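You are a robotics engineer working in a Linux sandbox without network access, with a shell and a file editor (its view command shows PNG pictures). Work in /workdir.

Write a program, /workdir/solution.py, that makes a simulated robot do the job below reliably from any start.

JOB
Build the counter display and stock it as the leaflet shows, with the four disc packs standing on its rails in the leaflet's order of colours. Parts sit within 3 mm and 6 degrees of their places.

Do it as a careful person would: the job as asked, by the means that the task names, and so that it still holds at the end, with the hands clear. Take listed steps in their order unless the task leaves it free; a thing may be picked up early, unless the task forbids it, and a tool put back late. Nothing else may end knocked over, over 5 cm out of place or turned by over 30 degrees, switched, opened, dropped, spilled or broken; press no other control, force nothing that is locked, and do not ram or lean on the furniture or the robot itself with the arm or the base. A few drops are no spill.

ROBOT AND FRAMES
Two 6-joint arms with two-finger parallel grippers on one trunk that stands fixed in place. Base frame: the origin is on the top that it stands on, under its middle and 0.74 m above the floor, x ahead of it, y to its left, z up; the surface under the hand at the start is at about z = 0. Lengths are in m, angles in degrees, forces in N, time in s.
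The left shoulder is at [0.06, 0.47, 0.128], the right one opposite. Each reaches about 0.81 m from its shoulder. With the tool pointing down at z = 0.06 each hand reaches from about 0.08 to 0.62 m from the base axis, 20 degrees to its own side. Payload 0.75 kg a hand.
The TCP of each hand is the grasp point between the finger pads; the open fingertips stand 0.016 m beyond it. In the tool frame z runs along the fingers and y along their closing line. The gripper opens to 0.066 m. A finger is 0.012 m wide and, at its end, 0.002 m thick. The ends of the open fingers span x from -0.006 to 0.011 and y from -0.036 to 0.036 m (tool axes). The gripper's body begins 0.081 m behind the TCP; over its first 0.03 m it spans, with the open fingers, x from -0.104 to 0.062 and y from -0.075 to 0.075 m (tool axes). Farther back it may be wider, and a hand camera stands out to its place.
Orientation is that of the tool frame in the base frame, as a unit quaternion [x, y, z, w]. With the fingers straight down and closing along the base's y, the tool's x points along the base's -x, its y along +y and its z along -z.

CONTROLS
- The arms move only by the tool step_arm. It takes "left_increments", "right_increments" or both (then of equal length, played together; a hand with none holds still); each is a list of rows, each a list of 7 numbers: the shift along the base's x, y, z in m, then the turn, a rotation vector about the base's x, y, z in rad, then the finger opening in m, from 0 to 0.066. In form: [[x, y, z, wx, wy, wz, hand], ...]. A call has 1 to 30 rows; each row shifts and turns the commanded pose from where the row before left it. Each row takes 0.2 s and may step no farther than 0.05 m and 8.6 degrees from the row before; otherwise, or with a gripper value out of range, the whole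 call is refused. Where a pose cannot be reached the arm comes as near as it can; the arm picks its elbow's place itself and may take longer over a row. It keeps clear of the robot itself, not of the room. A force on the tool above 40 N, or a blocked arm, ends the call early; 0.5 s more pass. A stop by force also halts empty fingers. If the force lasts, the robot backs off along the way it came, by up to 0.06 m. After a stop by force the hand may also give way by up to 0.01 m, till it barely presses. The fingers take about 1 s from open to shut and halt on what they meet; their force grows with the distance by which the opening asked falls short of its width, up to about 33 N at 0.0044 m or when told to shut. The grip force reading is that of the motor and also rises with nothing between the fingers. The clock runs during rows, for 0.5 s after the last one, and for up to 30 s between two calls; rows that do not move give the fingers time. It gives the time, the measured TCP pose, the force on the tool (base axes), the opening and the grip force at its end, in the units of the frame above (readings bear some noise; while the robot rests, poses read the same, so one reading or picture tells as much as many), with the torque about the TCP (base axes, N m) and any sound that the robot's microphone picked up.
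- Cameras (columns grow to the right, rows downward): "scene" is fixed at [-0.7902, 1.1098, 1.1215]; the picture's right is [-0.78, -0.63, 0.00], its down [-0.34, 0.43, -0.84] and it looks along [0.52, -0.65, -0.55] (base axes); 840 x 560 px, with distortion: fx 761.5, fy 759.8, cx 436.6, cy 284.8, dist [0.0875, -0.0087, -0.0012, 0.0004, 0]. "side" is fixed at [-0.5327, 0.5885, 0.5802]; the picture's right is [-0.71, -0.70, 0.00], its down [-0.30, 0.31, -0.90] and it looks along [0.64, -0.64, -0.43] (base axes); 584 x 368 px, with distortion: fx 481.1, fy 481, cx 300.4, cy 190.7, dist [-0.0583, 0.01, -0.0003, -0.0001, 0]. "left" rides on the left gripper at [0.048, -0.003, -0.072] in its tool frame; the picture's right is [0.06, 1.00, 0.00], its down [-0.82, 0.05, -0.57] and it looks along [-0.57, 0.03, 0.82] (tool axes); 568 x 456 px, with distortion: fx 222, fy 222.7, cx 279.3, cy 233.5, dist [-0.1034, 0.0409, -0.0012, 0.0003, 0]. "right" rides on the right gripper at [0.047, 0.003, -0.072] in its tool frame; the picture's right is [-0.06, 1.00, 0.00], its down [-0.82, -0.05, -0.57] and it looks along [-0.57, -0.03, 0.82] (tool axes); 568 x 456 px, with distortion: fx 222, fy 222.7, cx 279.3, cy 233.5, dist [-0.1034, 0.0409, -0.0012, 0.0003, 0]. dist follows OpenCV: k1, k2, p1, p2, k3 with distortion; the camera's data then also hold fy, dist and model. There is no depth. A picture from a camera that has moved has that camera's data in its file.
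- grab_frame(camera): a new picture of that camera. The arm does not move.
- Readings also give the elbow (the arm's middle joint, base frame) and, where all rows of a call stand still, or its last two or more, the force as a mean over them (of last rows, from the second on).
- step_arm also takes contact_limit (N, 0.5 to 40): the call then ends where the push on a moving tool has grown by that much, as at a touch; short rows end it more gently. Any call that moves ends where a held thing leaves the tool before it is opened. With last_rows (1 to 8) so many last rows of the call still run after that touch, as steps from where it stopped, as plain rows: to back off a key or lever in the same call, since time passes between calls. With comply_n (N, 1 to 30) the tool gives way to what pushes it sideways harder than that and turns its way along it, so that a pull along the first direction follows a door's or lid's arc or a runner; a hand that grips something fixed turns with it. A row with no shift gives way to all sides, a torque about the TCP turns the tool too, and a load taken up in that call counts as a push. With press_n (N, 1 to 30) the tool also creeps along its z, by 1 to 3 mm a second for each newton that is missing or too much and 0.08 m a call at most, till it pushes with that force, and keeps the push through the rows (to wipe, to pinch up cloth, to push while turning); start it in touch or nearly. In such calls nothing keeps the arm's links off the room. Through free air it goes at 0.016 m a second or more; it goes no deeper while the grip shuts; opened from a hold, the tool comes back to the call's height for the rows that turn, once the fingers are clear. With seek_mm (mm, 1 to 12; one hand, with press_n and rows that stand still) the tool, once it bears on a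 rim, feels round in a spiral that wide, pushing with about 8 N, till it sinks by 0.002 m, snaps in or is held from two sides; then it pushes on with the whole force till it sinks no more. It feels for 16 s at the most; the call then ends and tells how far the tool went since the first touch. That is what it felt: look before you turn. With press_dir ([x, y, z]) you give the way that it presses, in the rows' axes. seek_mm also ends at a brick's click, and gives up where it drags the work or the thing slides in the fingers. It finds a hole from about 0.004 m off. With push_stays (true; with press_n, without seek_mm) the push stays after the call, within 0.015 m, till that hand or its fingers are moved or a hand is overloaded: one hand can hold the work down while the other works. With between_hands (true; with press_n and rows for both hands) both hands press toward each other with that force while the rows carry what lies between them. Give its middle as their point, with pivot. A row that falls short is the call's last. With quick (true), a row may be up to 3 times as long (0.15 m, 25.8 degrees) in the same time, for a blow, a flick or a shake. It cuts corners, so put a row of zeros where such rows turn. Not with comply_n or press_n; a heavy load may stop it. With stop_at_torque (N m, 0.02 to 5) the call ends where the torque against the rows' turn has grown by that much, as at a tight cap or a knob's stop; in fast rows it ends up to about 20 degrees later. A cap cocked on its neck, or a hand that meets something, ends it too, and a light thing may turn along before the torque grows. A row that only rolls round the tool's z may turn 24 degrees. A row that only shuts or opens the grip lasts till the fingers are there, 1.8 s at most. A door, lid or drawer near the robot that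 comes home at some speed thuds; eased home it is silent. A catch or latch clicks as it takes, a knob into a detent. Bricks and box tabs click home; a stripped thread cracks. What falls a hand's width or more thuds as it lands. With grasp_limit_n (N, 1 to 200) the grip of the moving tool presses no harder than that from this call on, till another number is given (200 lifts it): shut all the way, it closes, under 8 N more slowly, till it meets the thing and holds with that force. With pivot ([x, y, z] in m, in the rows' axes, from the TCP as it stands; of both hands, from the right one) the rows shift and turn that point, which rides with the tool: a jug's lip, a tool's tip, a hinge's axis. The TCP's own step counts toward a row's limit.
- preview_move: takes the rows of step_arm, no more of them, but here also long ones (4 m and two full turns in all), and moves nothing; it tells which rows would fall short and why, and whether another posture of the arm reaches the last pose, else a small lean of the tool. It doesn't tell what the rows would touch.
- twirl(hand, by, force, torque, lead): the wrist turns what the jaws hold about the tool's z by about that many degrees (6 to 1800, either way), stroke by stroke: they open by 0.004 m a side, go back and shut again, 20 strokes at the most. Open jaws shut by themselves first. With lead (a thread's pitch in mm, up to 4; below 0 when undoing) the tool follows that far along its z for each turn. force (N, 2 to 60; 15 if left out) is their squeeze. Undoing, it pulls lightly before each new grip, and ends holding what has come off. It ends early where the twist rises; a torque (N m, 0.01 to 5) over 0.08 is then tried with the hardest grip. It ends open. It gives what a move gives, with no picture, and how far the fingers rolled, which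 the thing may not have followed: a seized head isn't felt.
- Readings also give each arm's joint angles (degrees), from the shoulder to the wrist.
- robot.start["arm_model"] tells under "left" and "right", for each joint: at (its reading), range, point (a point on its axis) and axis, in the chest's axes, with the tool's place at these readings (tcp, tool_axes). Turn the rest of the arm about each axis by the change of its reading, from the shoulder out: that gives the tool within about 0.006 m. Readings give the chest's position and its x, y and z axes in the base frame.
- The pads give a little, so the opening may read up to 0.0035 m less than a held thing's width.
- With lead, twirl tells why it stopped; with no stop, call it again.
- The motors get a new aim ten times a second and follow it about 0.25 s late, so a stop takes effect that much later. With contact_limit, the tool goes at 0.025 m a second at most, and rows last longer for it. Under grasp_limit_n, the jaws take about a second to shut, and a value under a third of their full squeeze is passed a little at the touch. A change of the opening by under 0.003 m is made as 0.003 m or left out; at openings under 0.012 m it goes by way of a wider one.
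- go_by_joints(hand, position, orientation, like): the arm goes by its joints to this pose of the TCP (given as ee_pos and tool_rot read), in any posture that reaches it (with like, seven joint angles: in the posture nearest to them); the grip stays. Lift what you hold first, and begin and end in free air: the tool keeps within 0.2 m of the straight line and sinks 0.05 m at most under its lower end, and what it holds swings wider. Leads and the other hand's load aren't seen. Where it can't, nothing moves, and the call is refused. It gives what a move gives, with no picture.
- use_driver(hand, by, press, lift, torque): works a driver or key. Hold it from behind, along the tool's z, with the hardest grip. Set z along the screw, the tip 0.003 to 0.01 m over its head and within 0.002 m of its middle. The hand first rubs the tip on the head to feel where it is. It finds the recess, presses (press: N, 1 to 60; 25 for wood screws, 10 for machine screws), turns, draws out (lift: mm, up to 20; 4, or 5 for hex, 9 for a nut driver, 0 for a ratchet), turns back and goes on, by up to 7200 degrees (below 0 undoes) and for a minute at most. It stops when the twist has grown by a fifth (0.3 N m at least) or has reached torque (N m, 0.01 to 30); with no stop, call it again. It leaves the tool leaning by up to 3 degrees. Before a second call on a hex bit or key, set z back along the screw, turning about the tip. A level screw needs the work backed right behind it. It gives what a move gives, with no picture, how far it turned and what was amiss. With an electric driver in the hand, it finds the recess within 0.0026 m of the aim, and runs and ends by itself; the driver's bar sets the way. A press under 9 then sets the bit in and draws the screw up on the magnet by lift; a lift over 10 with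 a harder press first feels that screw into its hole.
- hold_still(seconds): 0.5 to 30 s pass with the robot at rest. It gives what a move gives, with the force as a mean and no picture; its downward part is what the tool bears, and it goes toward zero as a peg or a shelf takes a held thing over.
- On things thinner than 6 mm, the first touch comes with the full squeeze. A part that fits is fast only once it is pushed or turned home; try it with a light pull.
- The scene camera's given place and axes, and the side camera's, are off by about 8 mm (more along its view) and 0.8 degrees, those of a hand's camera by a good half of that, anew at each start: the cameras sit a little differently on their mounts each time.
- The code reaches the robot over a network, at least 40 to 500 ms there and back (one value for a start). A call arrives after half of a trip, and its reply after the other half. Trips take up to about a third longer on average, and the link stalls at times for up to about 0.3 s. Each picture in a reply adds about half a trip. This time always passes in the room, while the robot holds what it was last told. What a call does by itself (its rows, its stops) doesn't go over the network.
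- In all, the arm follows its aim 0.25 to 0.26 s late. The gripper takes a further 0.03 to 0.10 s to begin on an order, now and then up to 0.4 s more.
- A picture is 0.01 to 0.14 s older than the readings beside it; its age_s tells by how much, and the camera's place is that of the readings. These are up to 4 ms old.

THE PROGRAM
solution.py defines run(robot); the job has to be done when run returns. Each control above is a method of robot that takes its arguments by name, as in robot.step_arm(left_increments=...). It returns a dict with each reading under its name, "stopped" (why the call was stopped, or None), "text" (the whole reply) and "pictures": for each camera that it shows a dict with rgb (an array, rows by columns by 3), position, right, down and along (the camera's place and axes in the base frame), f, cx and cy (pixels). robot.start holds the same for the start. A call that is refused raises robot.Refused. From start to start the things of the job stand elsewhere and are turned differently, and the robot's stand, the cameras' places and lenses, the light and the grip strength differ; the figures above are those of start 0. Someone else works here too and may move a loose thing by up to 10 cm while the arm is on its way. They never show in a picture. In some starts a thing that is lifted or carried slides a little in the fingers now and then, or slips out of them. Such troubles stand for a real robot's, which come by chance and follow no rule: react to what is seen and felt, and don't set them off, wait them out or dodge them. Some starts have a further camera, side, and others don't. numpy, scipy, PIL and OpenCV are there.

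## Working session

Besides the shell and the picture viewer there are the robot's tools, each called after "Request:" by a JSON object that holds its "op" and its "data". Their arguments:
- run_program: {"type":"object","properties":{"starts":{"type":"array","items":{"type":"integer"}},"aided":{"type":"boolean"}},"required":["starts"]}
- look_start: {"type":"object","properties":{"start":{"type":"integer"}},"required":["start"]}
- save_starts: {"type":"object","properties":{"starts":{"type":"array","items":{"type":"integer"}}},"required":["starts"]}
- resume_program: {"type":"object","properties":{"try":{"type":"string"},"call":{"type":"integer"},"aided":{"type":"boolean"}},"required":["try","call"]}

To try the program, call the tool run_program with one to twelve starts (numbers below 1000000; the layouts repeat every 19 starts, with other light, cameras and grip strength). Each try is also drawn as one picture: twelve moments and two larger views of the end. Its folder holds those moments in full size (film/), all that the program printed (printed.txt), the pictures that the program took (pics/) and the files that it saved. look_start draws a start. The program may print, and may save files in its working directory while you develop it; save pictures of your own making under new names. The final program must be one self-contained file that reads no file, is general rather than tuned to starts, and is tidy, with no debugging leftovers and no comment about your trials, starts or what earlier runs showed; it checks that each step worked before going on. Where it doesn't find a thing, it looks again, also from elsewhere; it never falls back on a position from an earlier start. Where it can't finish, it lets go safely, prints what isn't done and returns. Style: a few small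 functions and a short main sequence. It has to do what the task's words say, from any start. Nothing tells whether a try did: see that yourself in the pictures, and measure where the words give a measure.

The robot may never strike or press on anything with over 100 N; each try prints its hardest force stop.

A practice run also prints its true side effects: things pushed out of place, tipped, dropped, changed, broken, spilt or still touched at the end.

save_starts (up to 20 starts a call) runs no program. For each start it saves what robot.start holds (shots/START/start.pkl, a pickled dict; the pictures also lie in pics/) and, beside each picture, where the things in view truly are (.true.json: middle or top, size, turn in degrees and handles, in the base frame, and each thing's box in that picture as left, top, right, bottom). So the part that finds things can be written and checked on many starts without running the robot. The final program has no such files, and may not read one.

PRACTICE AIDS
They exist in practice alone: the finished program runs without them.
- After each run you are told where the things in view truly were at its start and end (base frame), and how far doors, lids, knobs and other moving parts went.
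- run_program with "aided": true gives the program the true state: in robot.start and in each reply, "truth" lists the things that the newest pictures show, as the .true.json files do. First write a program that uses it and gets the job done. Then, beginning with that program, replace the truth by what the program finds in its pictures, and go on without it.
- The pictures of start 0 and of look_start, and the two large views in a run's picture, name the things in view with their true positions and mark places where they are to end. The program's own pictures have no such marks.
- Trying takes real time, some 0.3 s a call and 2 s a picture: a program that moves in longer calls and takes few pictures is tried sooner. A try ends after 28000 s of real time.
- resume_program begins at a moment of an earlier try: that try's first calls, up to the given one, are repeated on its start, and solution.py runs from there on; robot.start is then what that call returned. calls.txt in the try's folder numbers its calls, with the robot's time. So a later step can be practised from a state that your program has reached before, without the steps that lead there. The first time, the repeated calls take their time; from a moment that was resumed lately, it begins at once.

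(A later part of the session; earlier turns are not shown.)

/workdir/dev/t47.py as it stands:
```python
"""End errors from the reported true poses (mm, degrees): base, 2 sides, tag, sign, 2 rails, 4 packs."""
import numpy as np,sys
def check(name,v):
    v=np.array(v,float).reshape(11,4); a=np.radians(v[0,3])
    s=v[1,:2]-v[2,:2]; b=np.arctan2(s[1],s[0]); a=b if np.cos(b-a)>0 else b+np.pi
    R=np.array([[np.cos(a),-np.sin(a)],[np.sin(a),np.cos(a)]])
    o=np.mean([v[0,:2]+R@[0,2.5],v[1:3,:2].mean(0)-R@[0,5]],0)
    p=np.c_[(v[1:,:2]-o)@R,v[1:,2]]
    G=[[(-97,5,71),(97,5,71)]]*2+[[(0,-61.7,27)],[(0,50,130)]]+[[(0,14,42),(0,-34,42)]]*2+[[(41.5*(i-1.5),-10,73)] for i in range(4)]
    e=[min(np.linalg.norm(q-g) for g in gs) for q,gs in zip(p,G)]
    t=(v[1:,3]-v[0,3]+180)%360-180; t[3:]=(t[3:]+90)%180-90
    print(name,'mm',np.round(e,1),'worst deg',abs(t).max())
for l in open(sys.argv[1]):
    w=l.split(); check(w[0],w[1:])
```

```bash
cd /workdir && cmp solution.py dev/final_060.py; cat > /tmp/e060.txt <<'EOF'
197 288 22 11 -79 278 119 71 -79 313 -71 71 -79 229 12 27 -79 340 33 130 -79 305 26 42 -79 257 17 42 -79 269 83 73 -79 277 43 73 101 284 1 73 101 292 -40 73 -79
198 300 27 11 -89 309 -69 71 -89 306 125 71 -89 240 26 27 -89 353 28 130 91 317 28 42 -89 268 27 42 91 291 89 73 -89 292 49 73 -89 293 7 73 -89 293 -34 73 -89
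199 218 -27 11 -146 303 20 71 -147 141 -86 71 -147 185 23 27 -146 247 -70 130 34 227 -41 42 -147 200 0 42 33 266 14 73 -147 231 -9 73 -147 196 -32 73 33 162 -55 73 -147
200 327 22 11 -98 322 -75 71 -98 348 118 71 -98 268 30 27 -98 379 16 130 -98 344 20 42 -98 296 27 42 82 328 85 73 82 323 44 73 -98 317 4 73 82 312 -38 73 -98
201 245 13 11 157 152 44 71 157 331 -33 71 157 268 68 27 157 224 -36 130 -23 237 -3 42 -23 257 42 42 157 304 -5 73 -23 266 11 73 -23 228 28 73 -23 191 44 73 -23
202 251 22 11 -3 348 25 71 -3 155 36 71 -3 248 -37 27 -3 254 75 130 177 252 40 42 -3 249 -9 42 177 189 19 73 -3 231 16 73 177 272 14 73 -3 312 12 73 -3
203 362 -25 11 -92 367 -122 71 -92 372 72 71 -92 303 -23 27 -92 414 -26 130 -92 379 -26 42 -92 330 -24 42 -92 356 37 73 88 355 -4 73 -92 354 -44 73 -92 353 -88 73 88
204 193 49 11 -59 250 -31 71 -59 150 136 71 -59 142 18 27 -60 239 75 130 121 208 57 42 121 166 32 42 121 155 99 73 -59 176 62 73 -59 198 27 73 -59 219 -9 73 -59
243 374 35 11 -92 386 131 71 -92 377 -63 71 -92 314 37 27 -92 427 32 130 88 391 33 42 88 342 36 42 -92 369 96 73 88 367 55 73 88 365 14 73 -92 364 -27 73 88
209 239 49 11 -8 336 43 71 -8 143 70 71 -8 230 -10 27 -8 246 101 130 -8 242 65 42 -8 235 17 42 172 176 50 73 -8 218 44 73 -8 259 38 73 -8 299 33 73 -8
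206 346 -44 11 -88 358 -141 71 -88 351 53 71 -88 287 -46 27 -88 399 -43 130 92 364 -44 42 -88 315 -45 42 -88 337 17 73 -88 339 -23 73 92 340 -65 73 -88 341 -106 73 -88
207 306 -33 11 -94 321 63 71 -95 306 -130 71 -94 246 -28 27 -94 359 -37 130 86 323 -33 42 86 274 -30 42 -94 303 32 73 -94 300 -9 73 86 297 -53 73 -94 294 -93 73 86
EOF
python dev/t47.py /tmp/e060.txt
python - <<'EOF'
import cv2,glob,numpy as np
ims=[]
for n in (197,198,199,200,201,202,203,204,243,209,206,207):
    f=sorted(glob.glob(f'runs/060_start{n}/film/*.png'))[-1]; im=cv2.imread(f); h,w=im.shape[:2]
    c=cv2.resize(im[int(.27*h):int(.79*h),int(.26*w):int(.68*w)],(440,364),interpolation=cv2.INTER_CUBIC)
    cv2.putText(c,str(n),(6,24),0,0.8,(0,255,255),2); ims.append(c)
cv2.imwrite('/tmp/ends060.png',np.vstack([np.hstack(ims[i:i+4]) for i in (0,4,8)]))
EOF
grep grab runs/060_start202/calls.txt | awk '$1>440{printf "%s(%s) ",$1,$2}'; echo; cat dev/mont2.py
```

```text
197 mm [0.2 0.7 0.9 1.2 1.  0.4 0.9 1.6 0.6 0.3] worst deg 0.0
198 mm [0.4 0.5 1.  0.6 0.6 0.5 0.8 0.9 0.5 1. ] worst deg 0.0
199 mm [0.2 0.3 0.6 0.9 0.3 0.9 0.5 0.3 0.5 0.4] worst deg 1.0
200 mm [0.3 0.7 0.6 0.8 0.4 0.5 0.2 0.4 1.3 0.6] worst deg 0.0
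201 mm [0.7 0.5 0.9 0.5 1.3 0.4 0.9 0.8 0.7 0.5] worst deg 0.0
202 mm [0.6 0.6 0.5 0.1 1.  0.3 0.7 1.1 0.7 0.9] worst deg 0.0
203 mm [0.1 0.1 0.4 0.5 0.8 0.5 0.5 0.1 1.5 1.1] worst deg 0.0
204 mm [0.6 0.2 0.6 1.  0.6 0.7 0.6 0.8 0.5 0.6] worst deg 1.0
243 mm [0.2 0.4 1.  0.6 1.  0.6 1.3 0.9 0.6 0.4] worst deg 0.0
209 mm [0.2 0.7 0.7 0.  1.1 1.1 0.2 1.  1.1 0.3] worst deg 0.0
206 mm [0.5 0.5 0.4 0.8 1.1 0.3 0.8 1.  0.3 0.7] worst deg 0.0
207 mm [0.2 0.3 1.1 0.6 1.3 0.8 2.3 2.7 0.1 1.5] worst deg 1.0
444(1304.2) 447(1324.9) 448(1325.3) 464(1372.6) 468(1386.5) 472(1400.4) 476(1414.4) 480(1430.4) 484(1445.1) 491(1464.0) 493(1468.0) 495(1474.2) 497(1478.4) 499(1483.4) 502(1495.2) 504(1499.6) 506(1504.8) 509(1516.2) 511(1521.2) 515(1543.5) 519(1559.2) 522(1573.5) 531(1606.4) 532(1606.8) 546(1642.7) 549(1666.4) 550(1666.8) 566(1712.6) 569(1725.7) 573(1742.0) 577(1756.9) 
"""mont2 RUN out cols scale lo hi : the program's own pictures between two call numbers."""
import sys,cv2,glob,numpy as np
run,out,cols,s,lo,hi=sys.argv[1],sys.argv[2],int(sys.argv[3]),float(sys.argv[4]),int(sys.argv[5]),int(sys.argv[6])
G=[int(l.split()[0]) for l in open(f'runs/{run}/calls.txt') if 'grab_frame' in l]
fs=sorted((f for f in glob.glob(f'runs/{run}/pics/*.png') if not f.split('/')[-1].startswith('000')),key=lambda f:int(f.split('/')[-1].split('_')[0]))
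print(len(G),len(fs)); fs=fs[len(fs)-len(G):] if len(fs)>=len(G) else fs
ims=[]
for n,f in zip(G,fs):
    if lo<=n<=hi:
        im=cv2.rotate(cv2.imread(f),cv2.ROTATE_180); im=cv2.resize(im,None,fx=s,fy=s,interpolation=cv2.INTER_CUBIC if s>1 else cv2.INTER_AREA)
        cv2.putText(im,f'{n} {f.split("/")[-1][:-4]}',(5,20),0,0.6,(0,255,255),2); ims.append(im)
while len(ims)%cols: ims.append(ims[0]*0)
cv2.imwrite(out,np.vstack([np.hstack(ims[i:i+cols]) for i in range(0,len(ims),cols)]))
```

View /tmp/ends060.png

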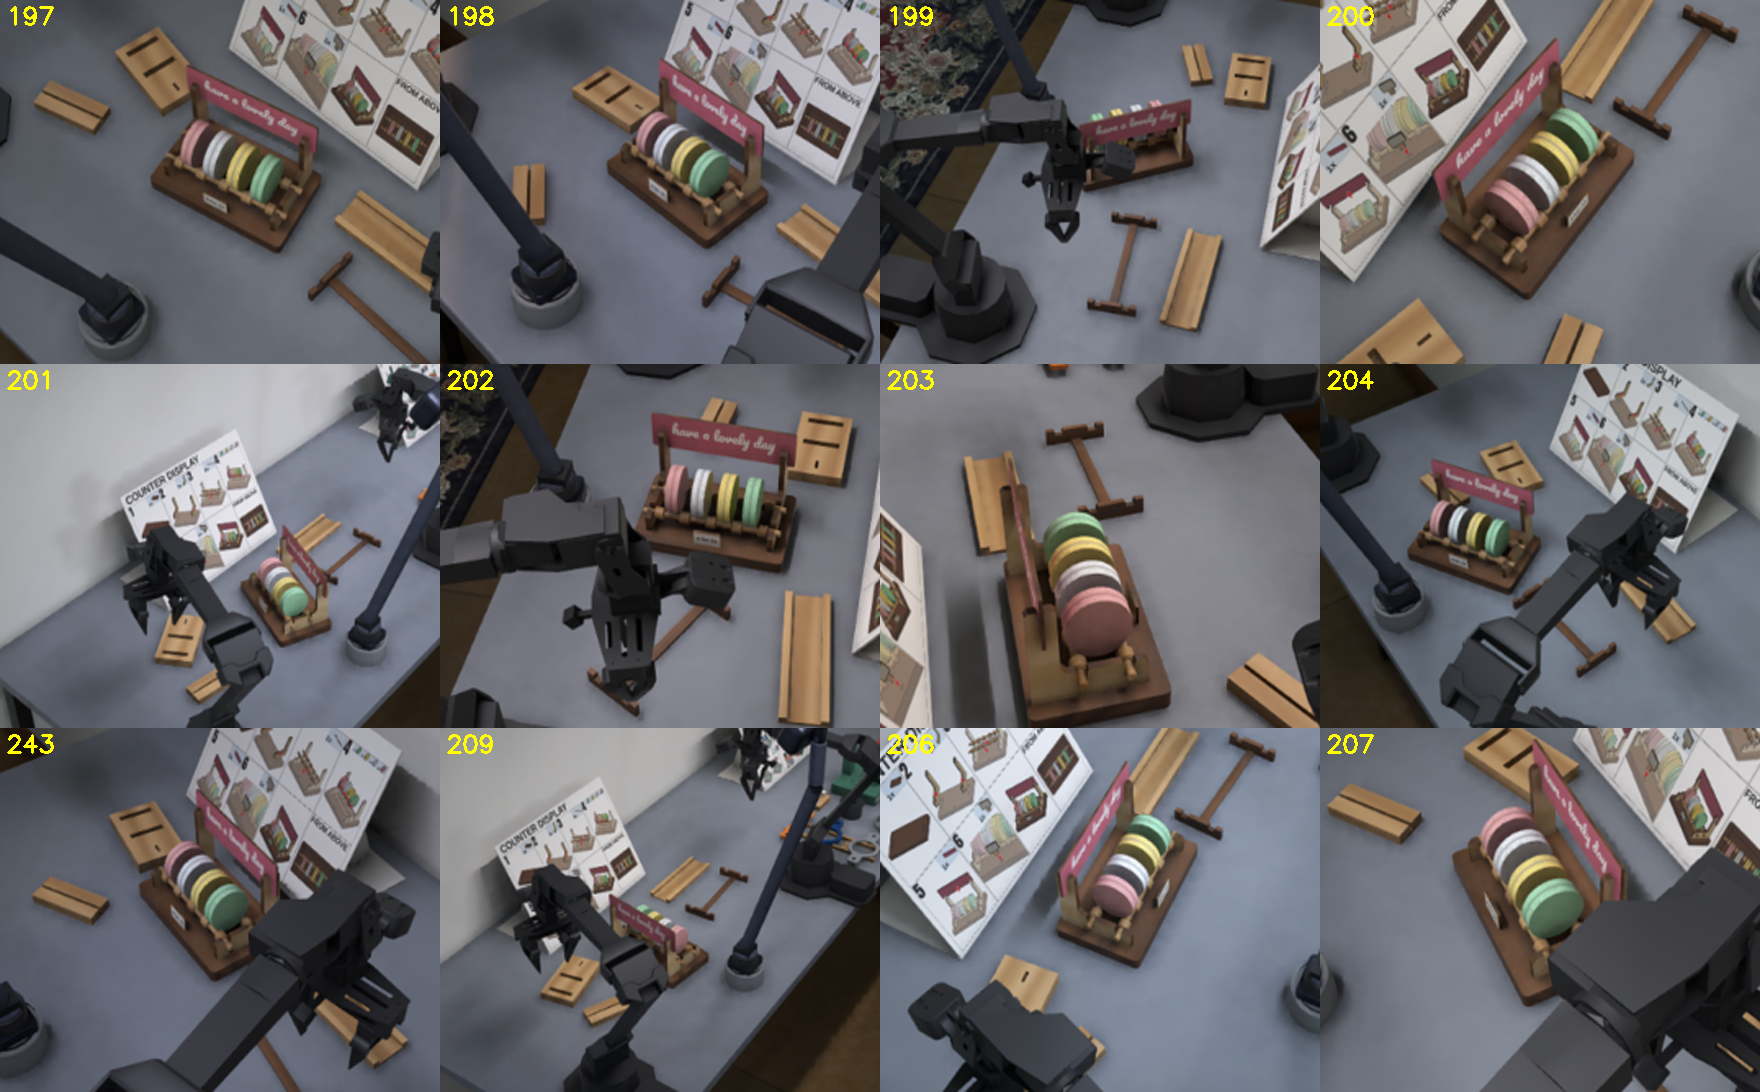

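```bash
cd /workdir && python dev/mont2.py 060_start202 /tmp/t202.png 4 0.8 444 480 && python dev/mont2.py 060_start202 /tmp/t202b.png 4 0.8 531 577; cat runs/060_start202/printed.txt; for n in 197 198 199 200 201 202 203 204 243 209 206 207; do echo $n $(grep -c go_by runs/060_start$n/calls.txt) $(wc -l < runs/060_start$n/printed.txt); done | tr '\n' ';'
```

```text
136 136
136 136
Looking again, as the tag is not where it was.
The display is built and stocked: pink, white, yellow, green
197 2 1;198 2 1;199 2 1;200 2 1;201 2 1;202 4 2;203 2 1;204 2 1;243 2 1;209 2 1;206 2 1;207 2 1;
```

View /tmp/t202.png

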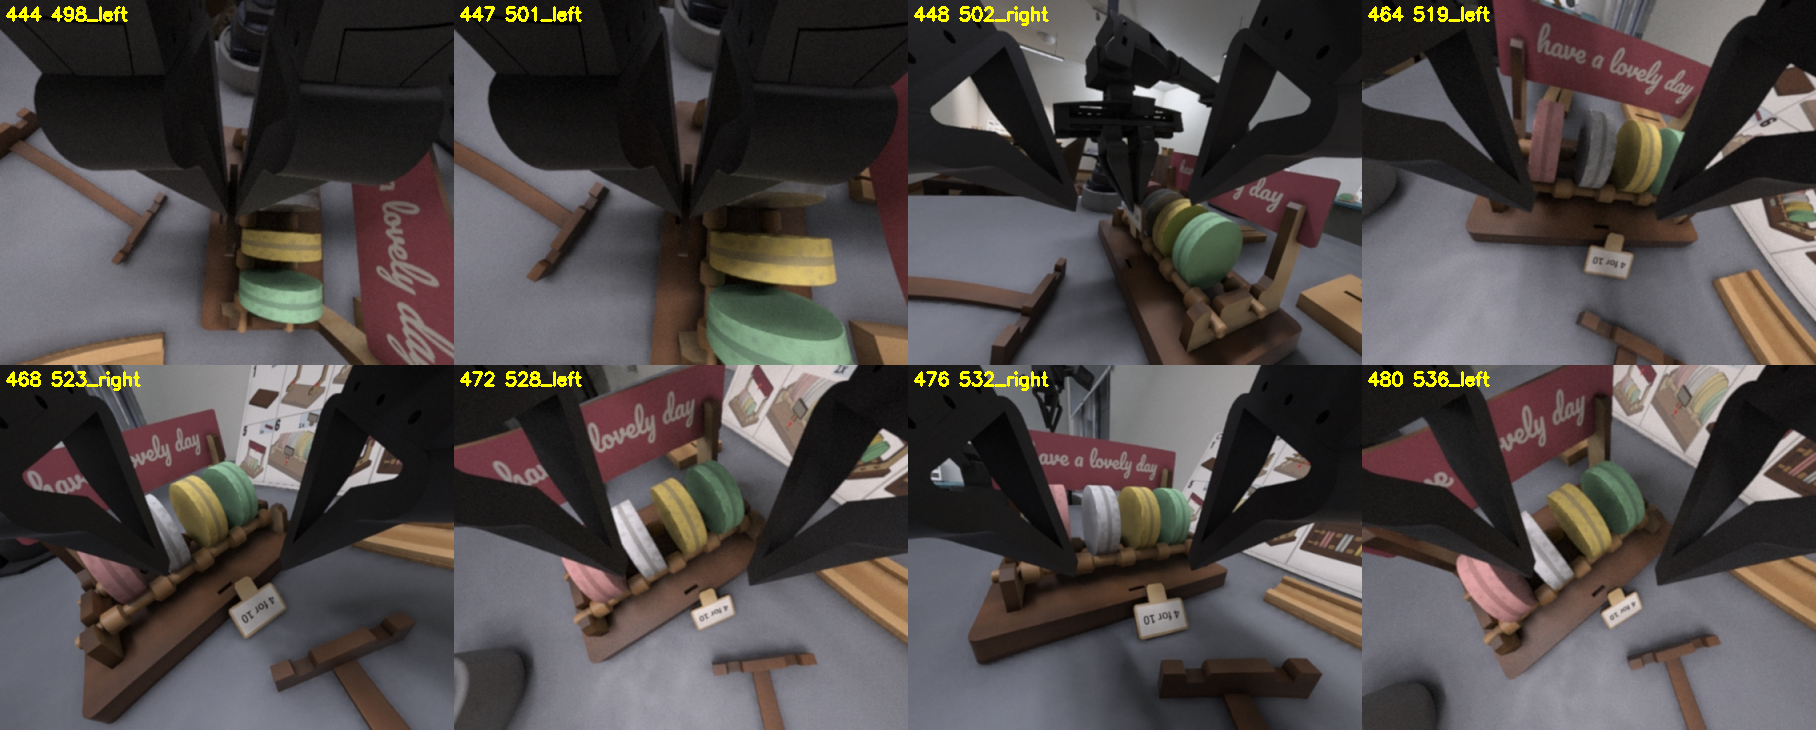

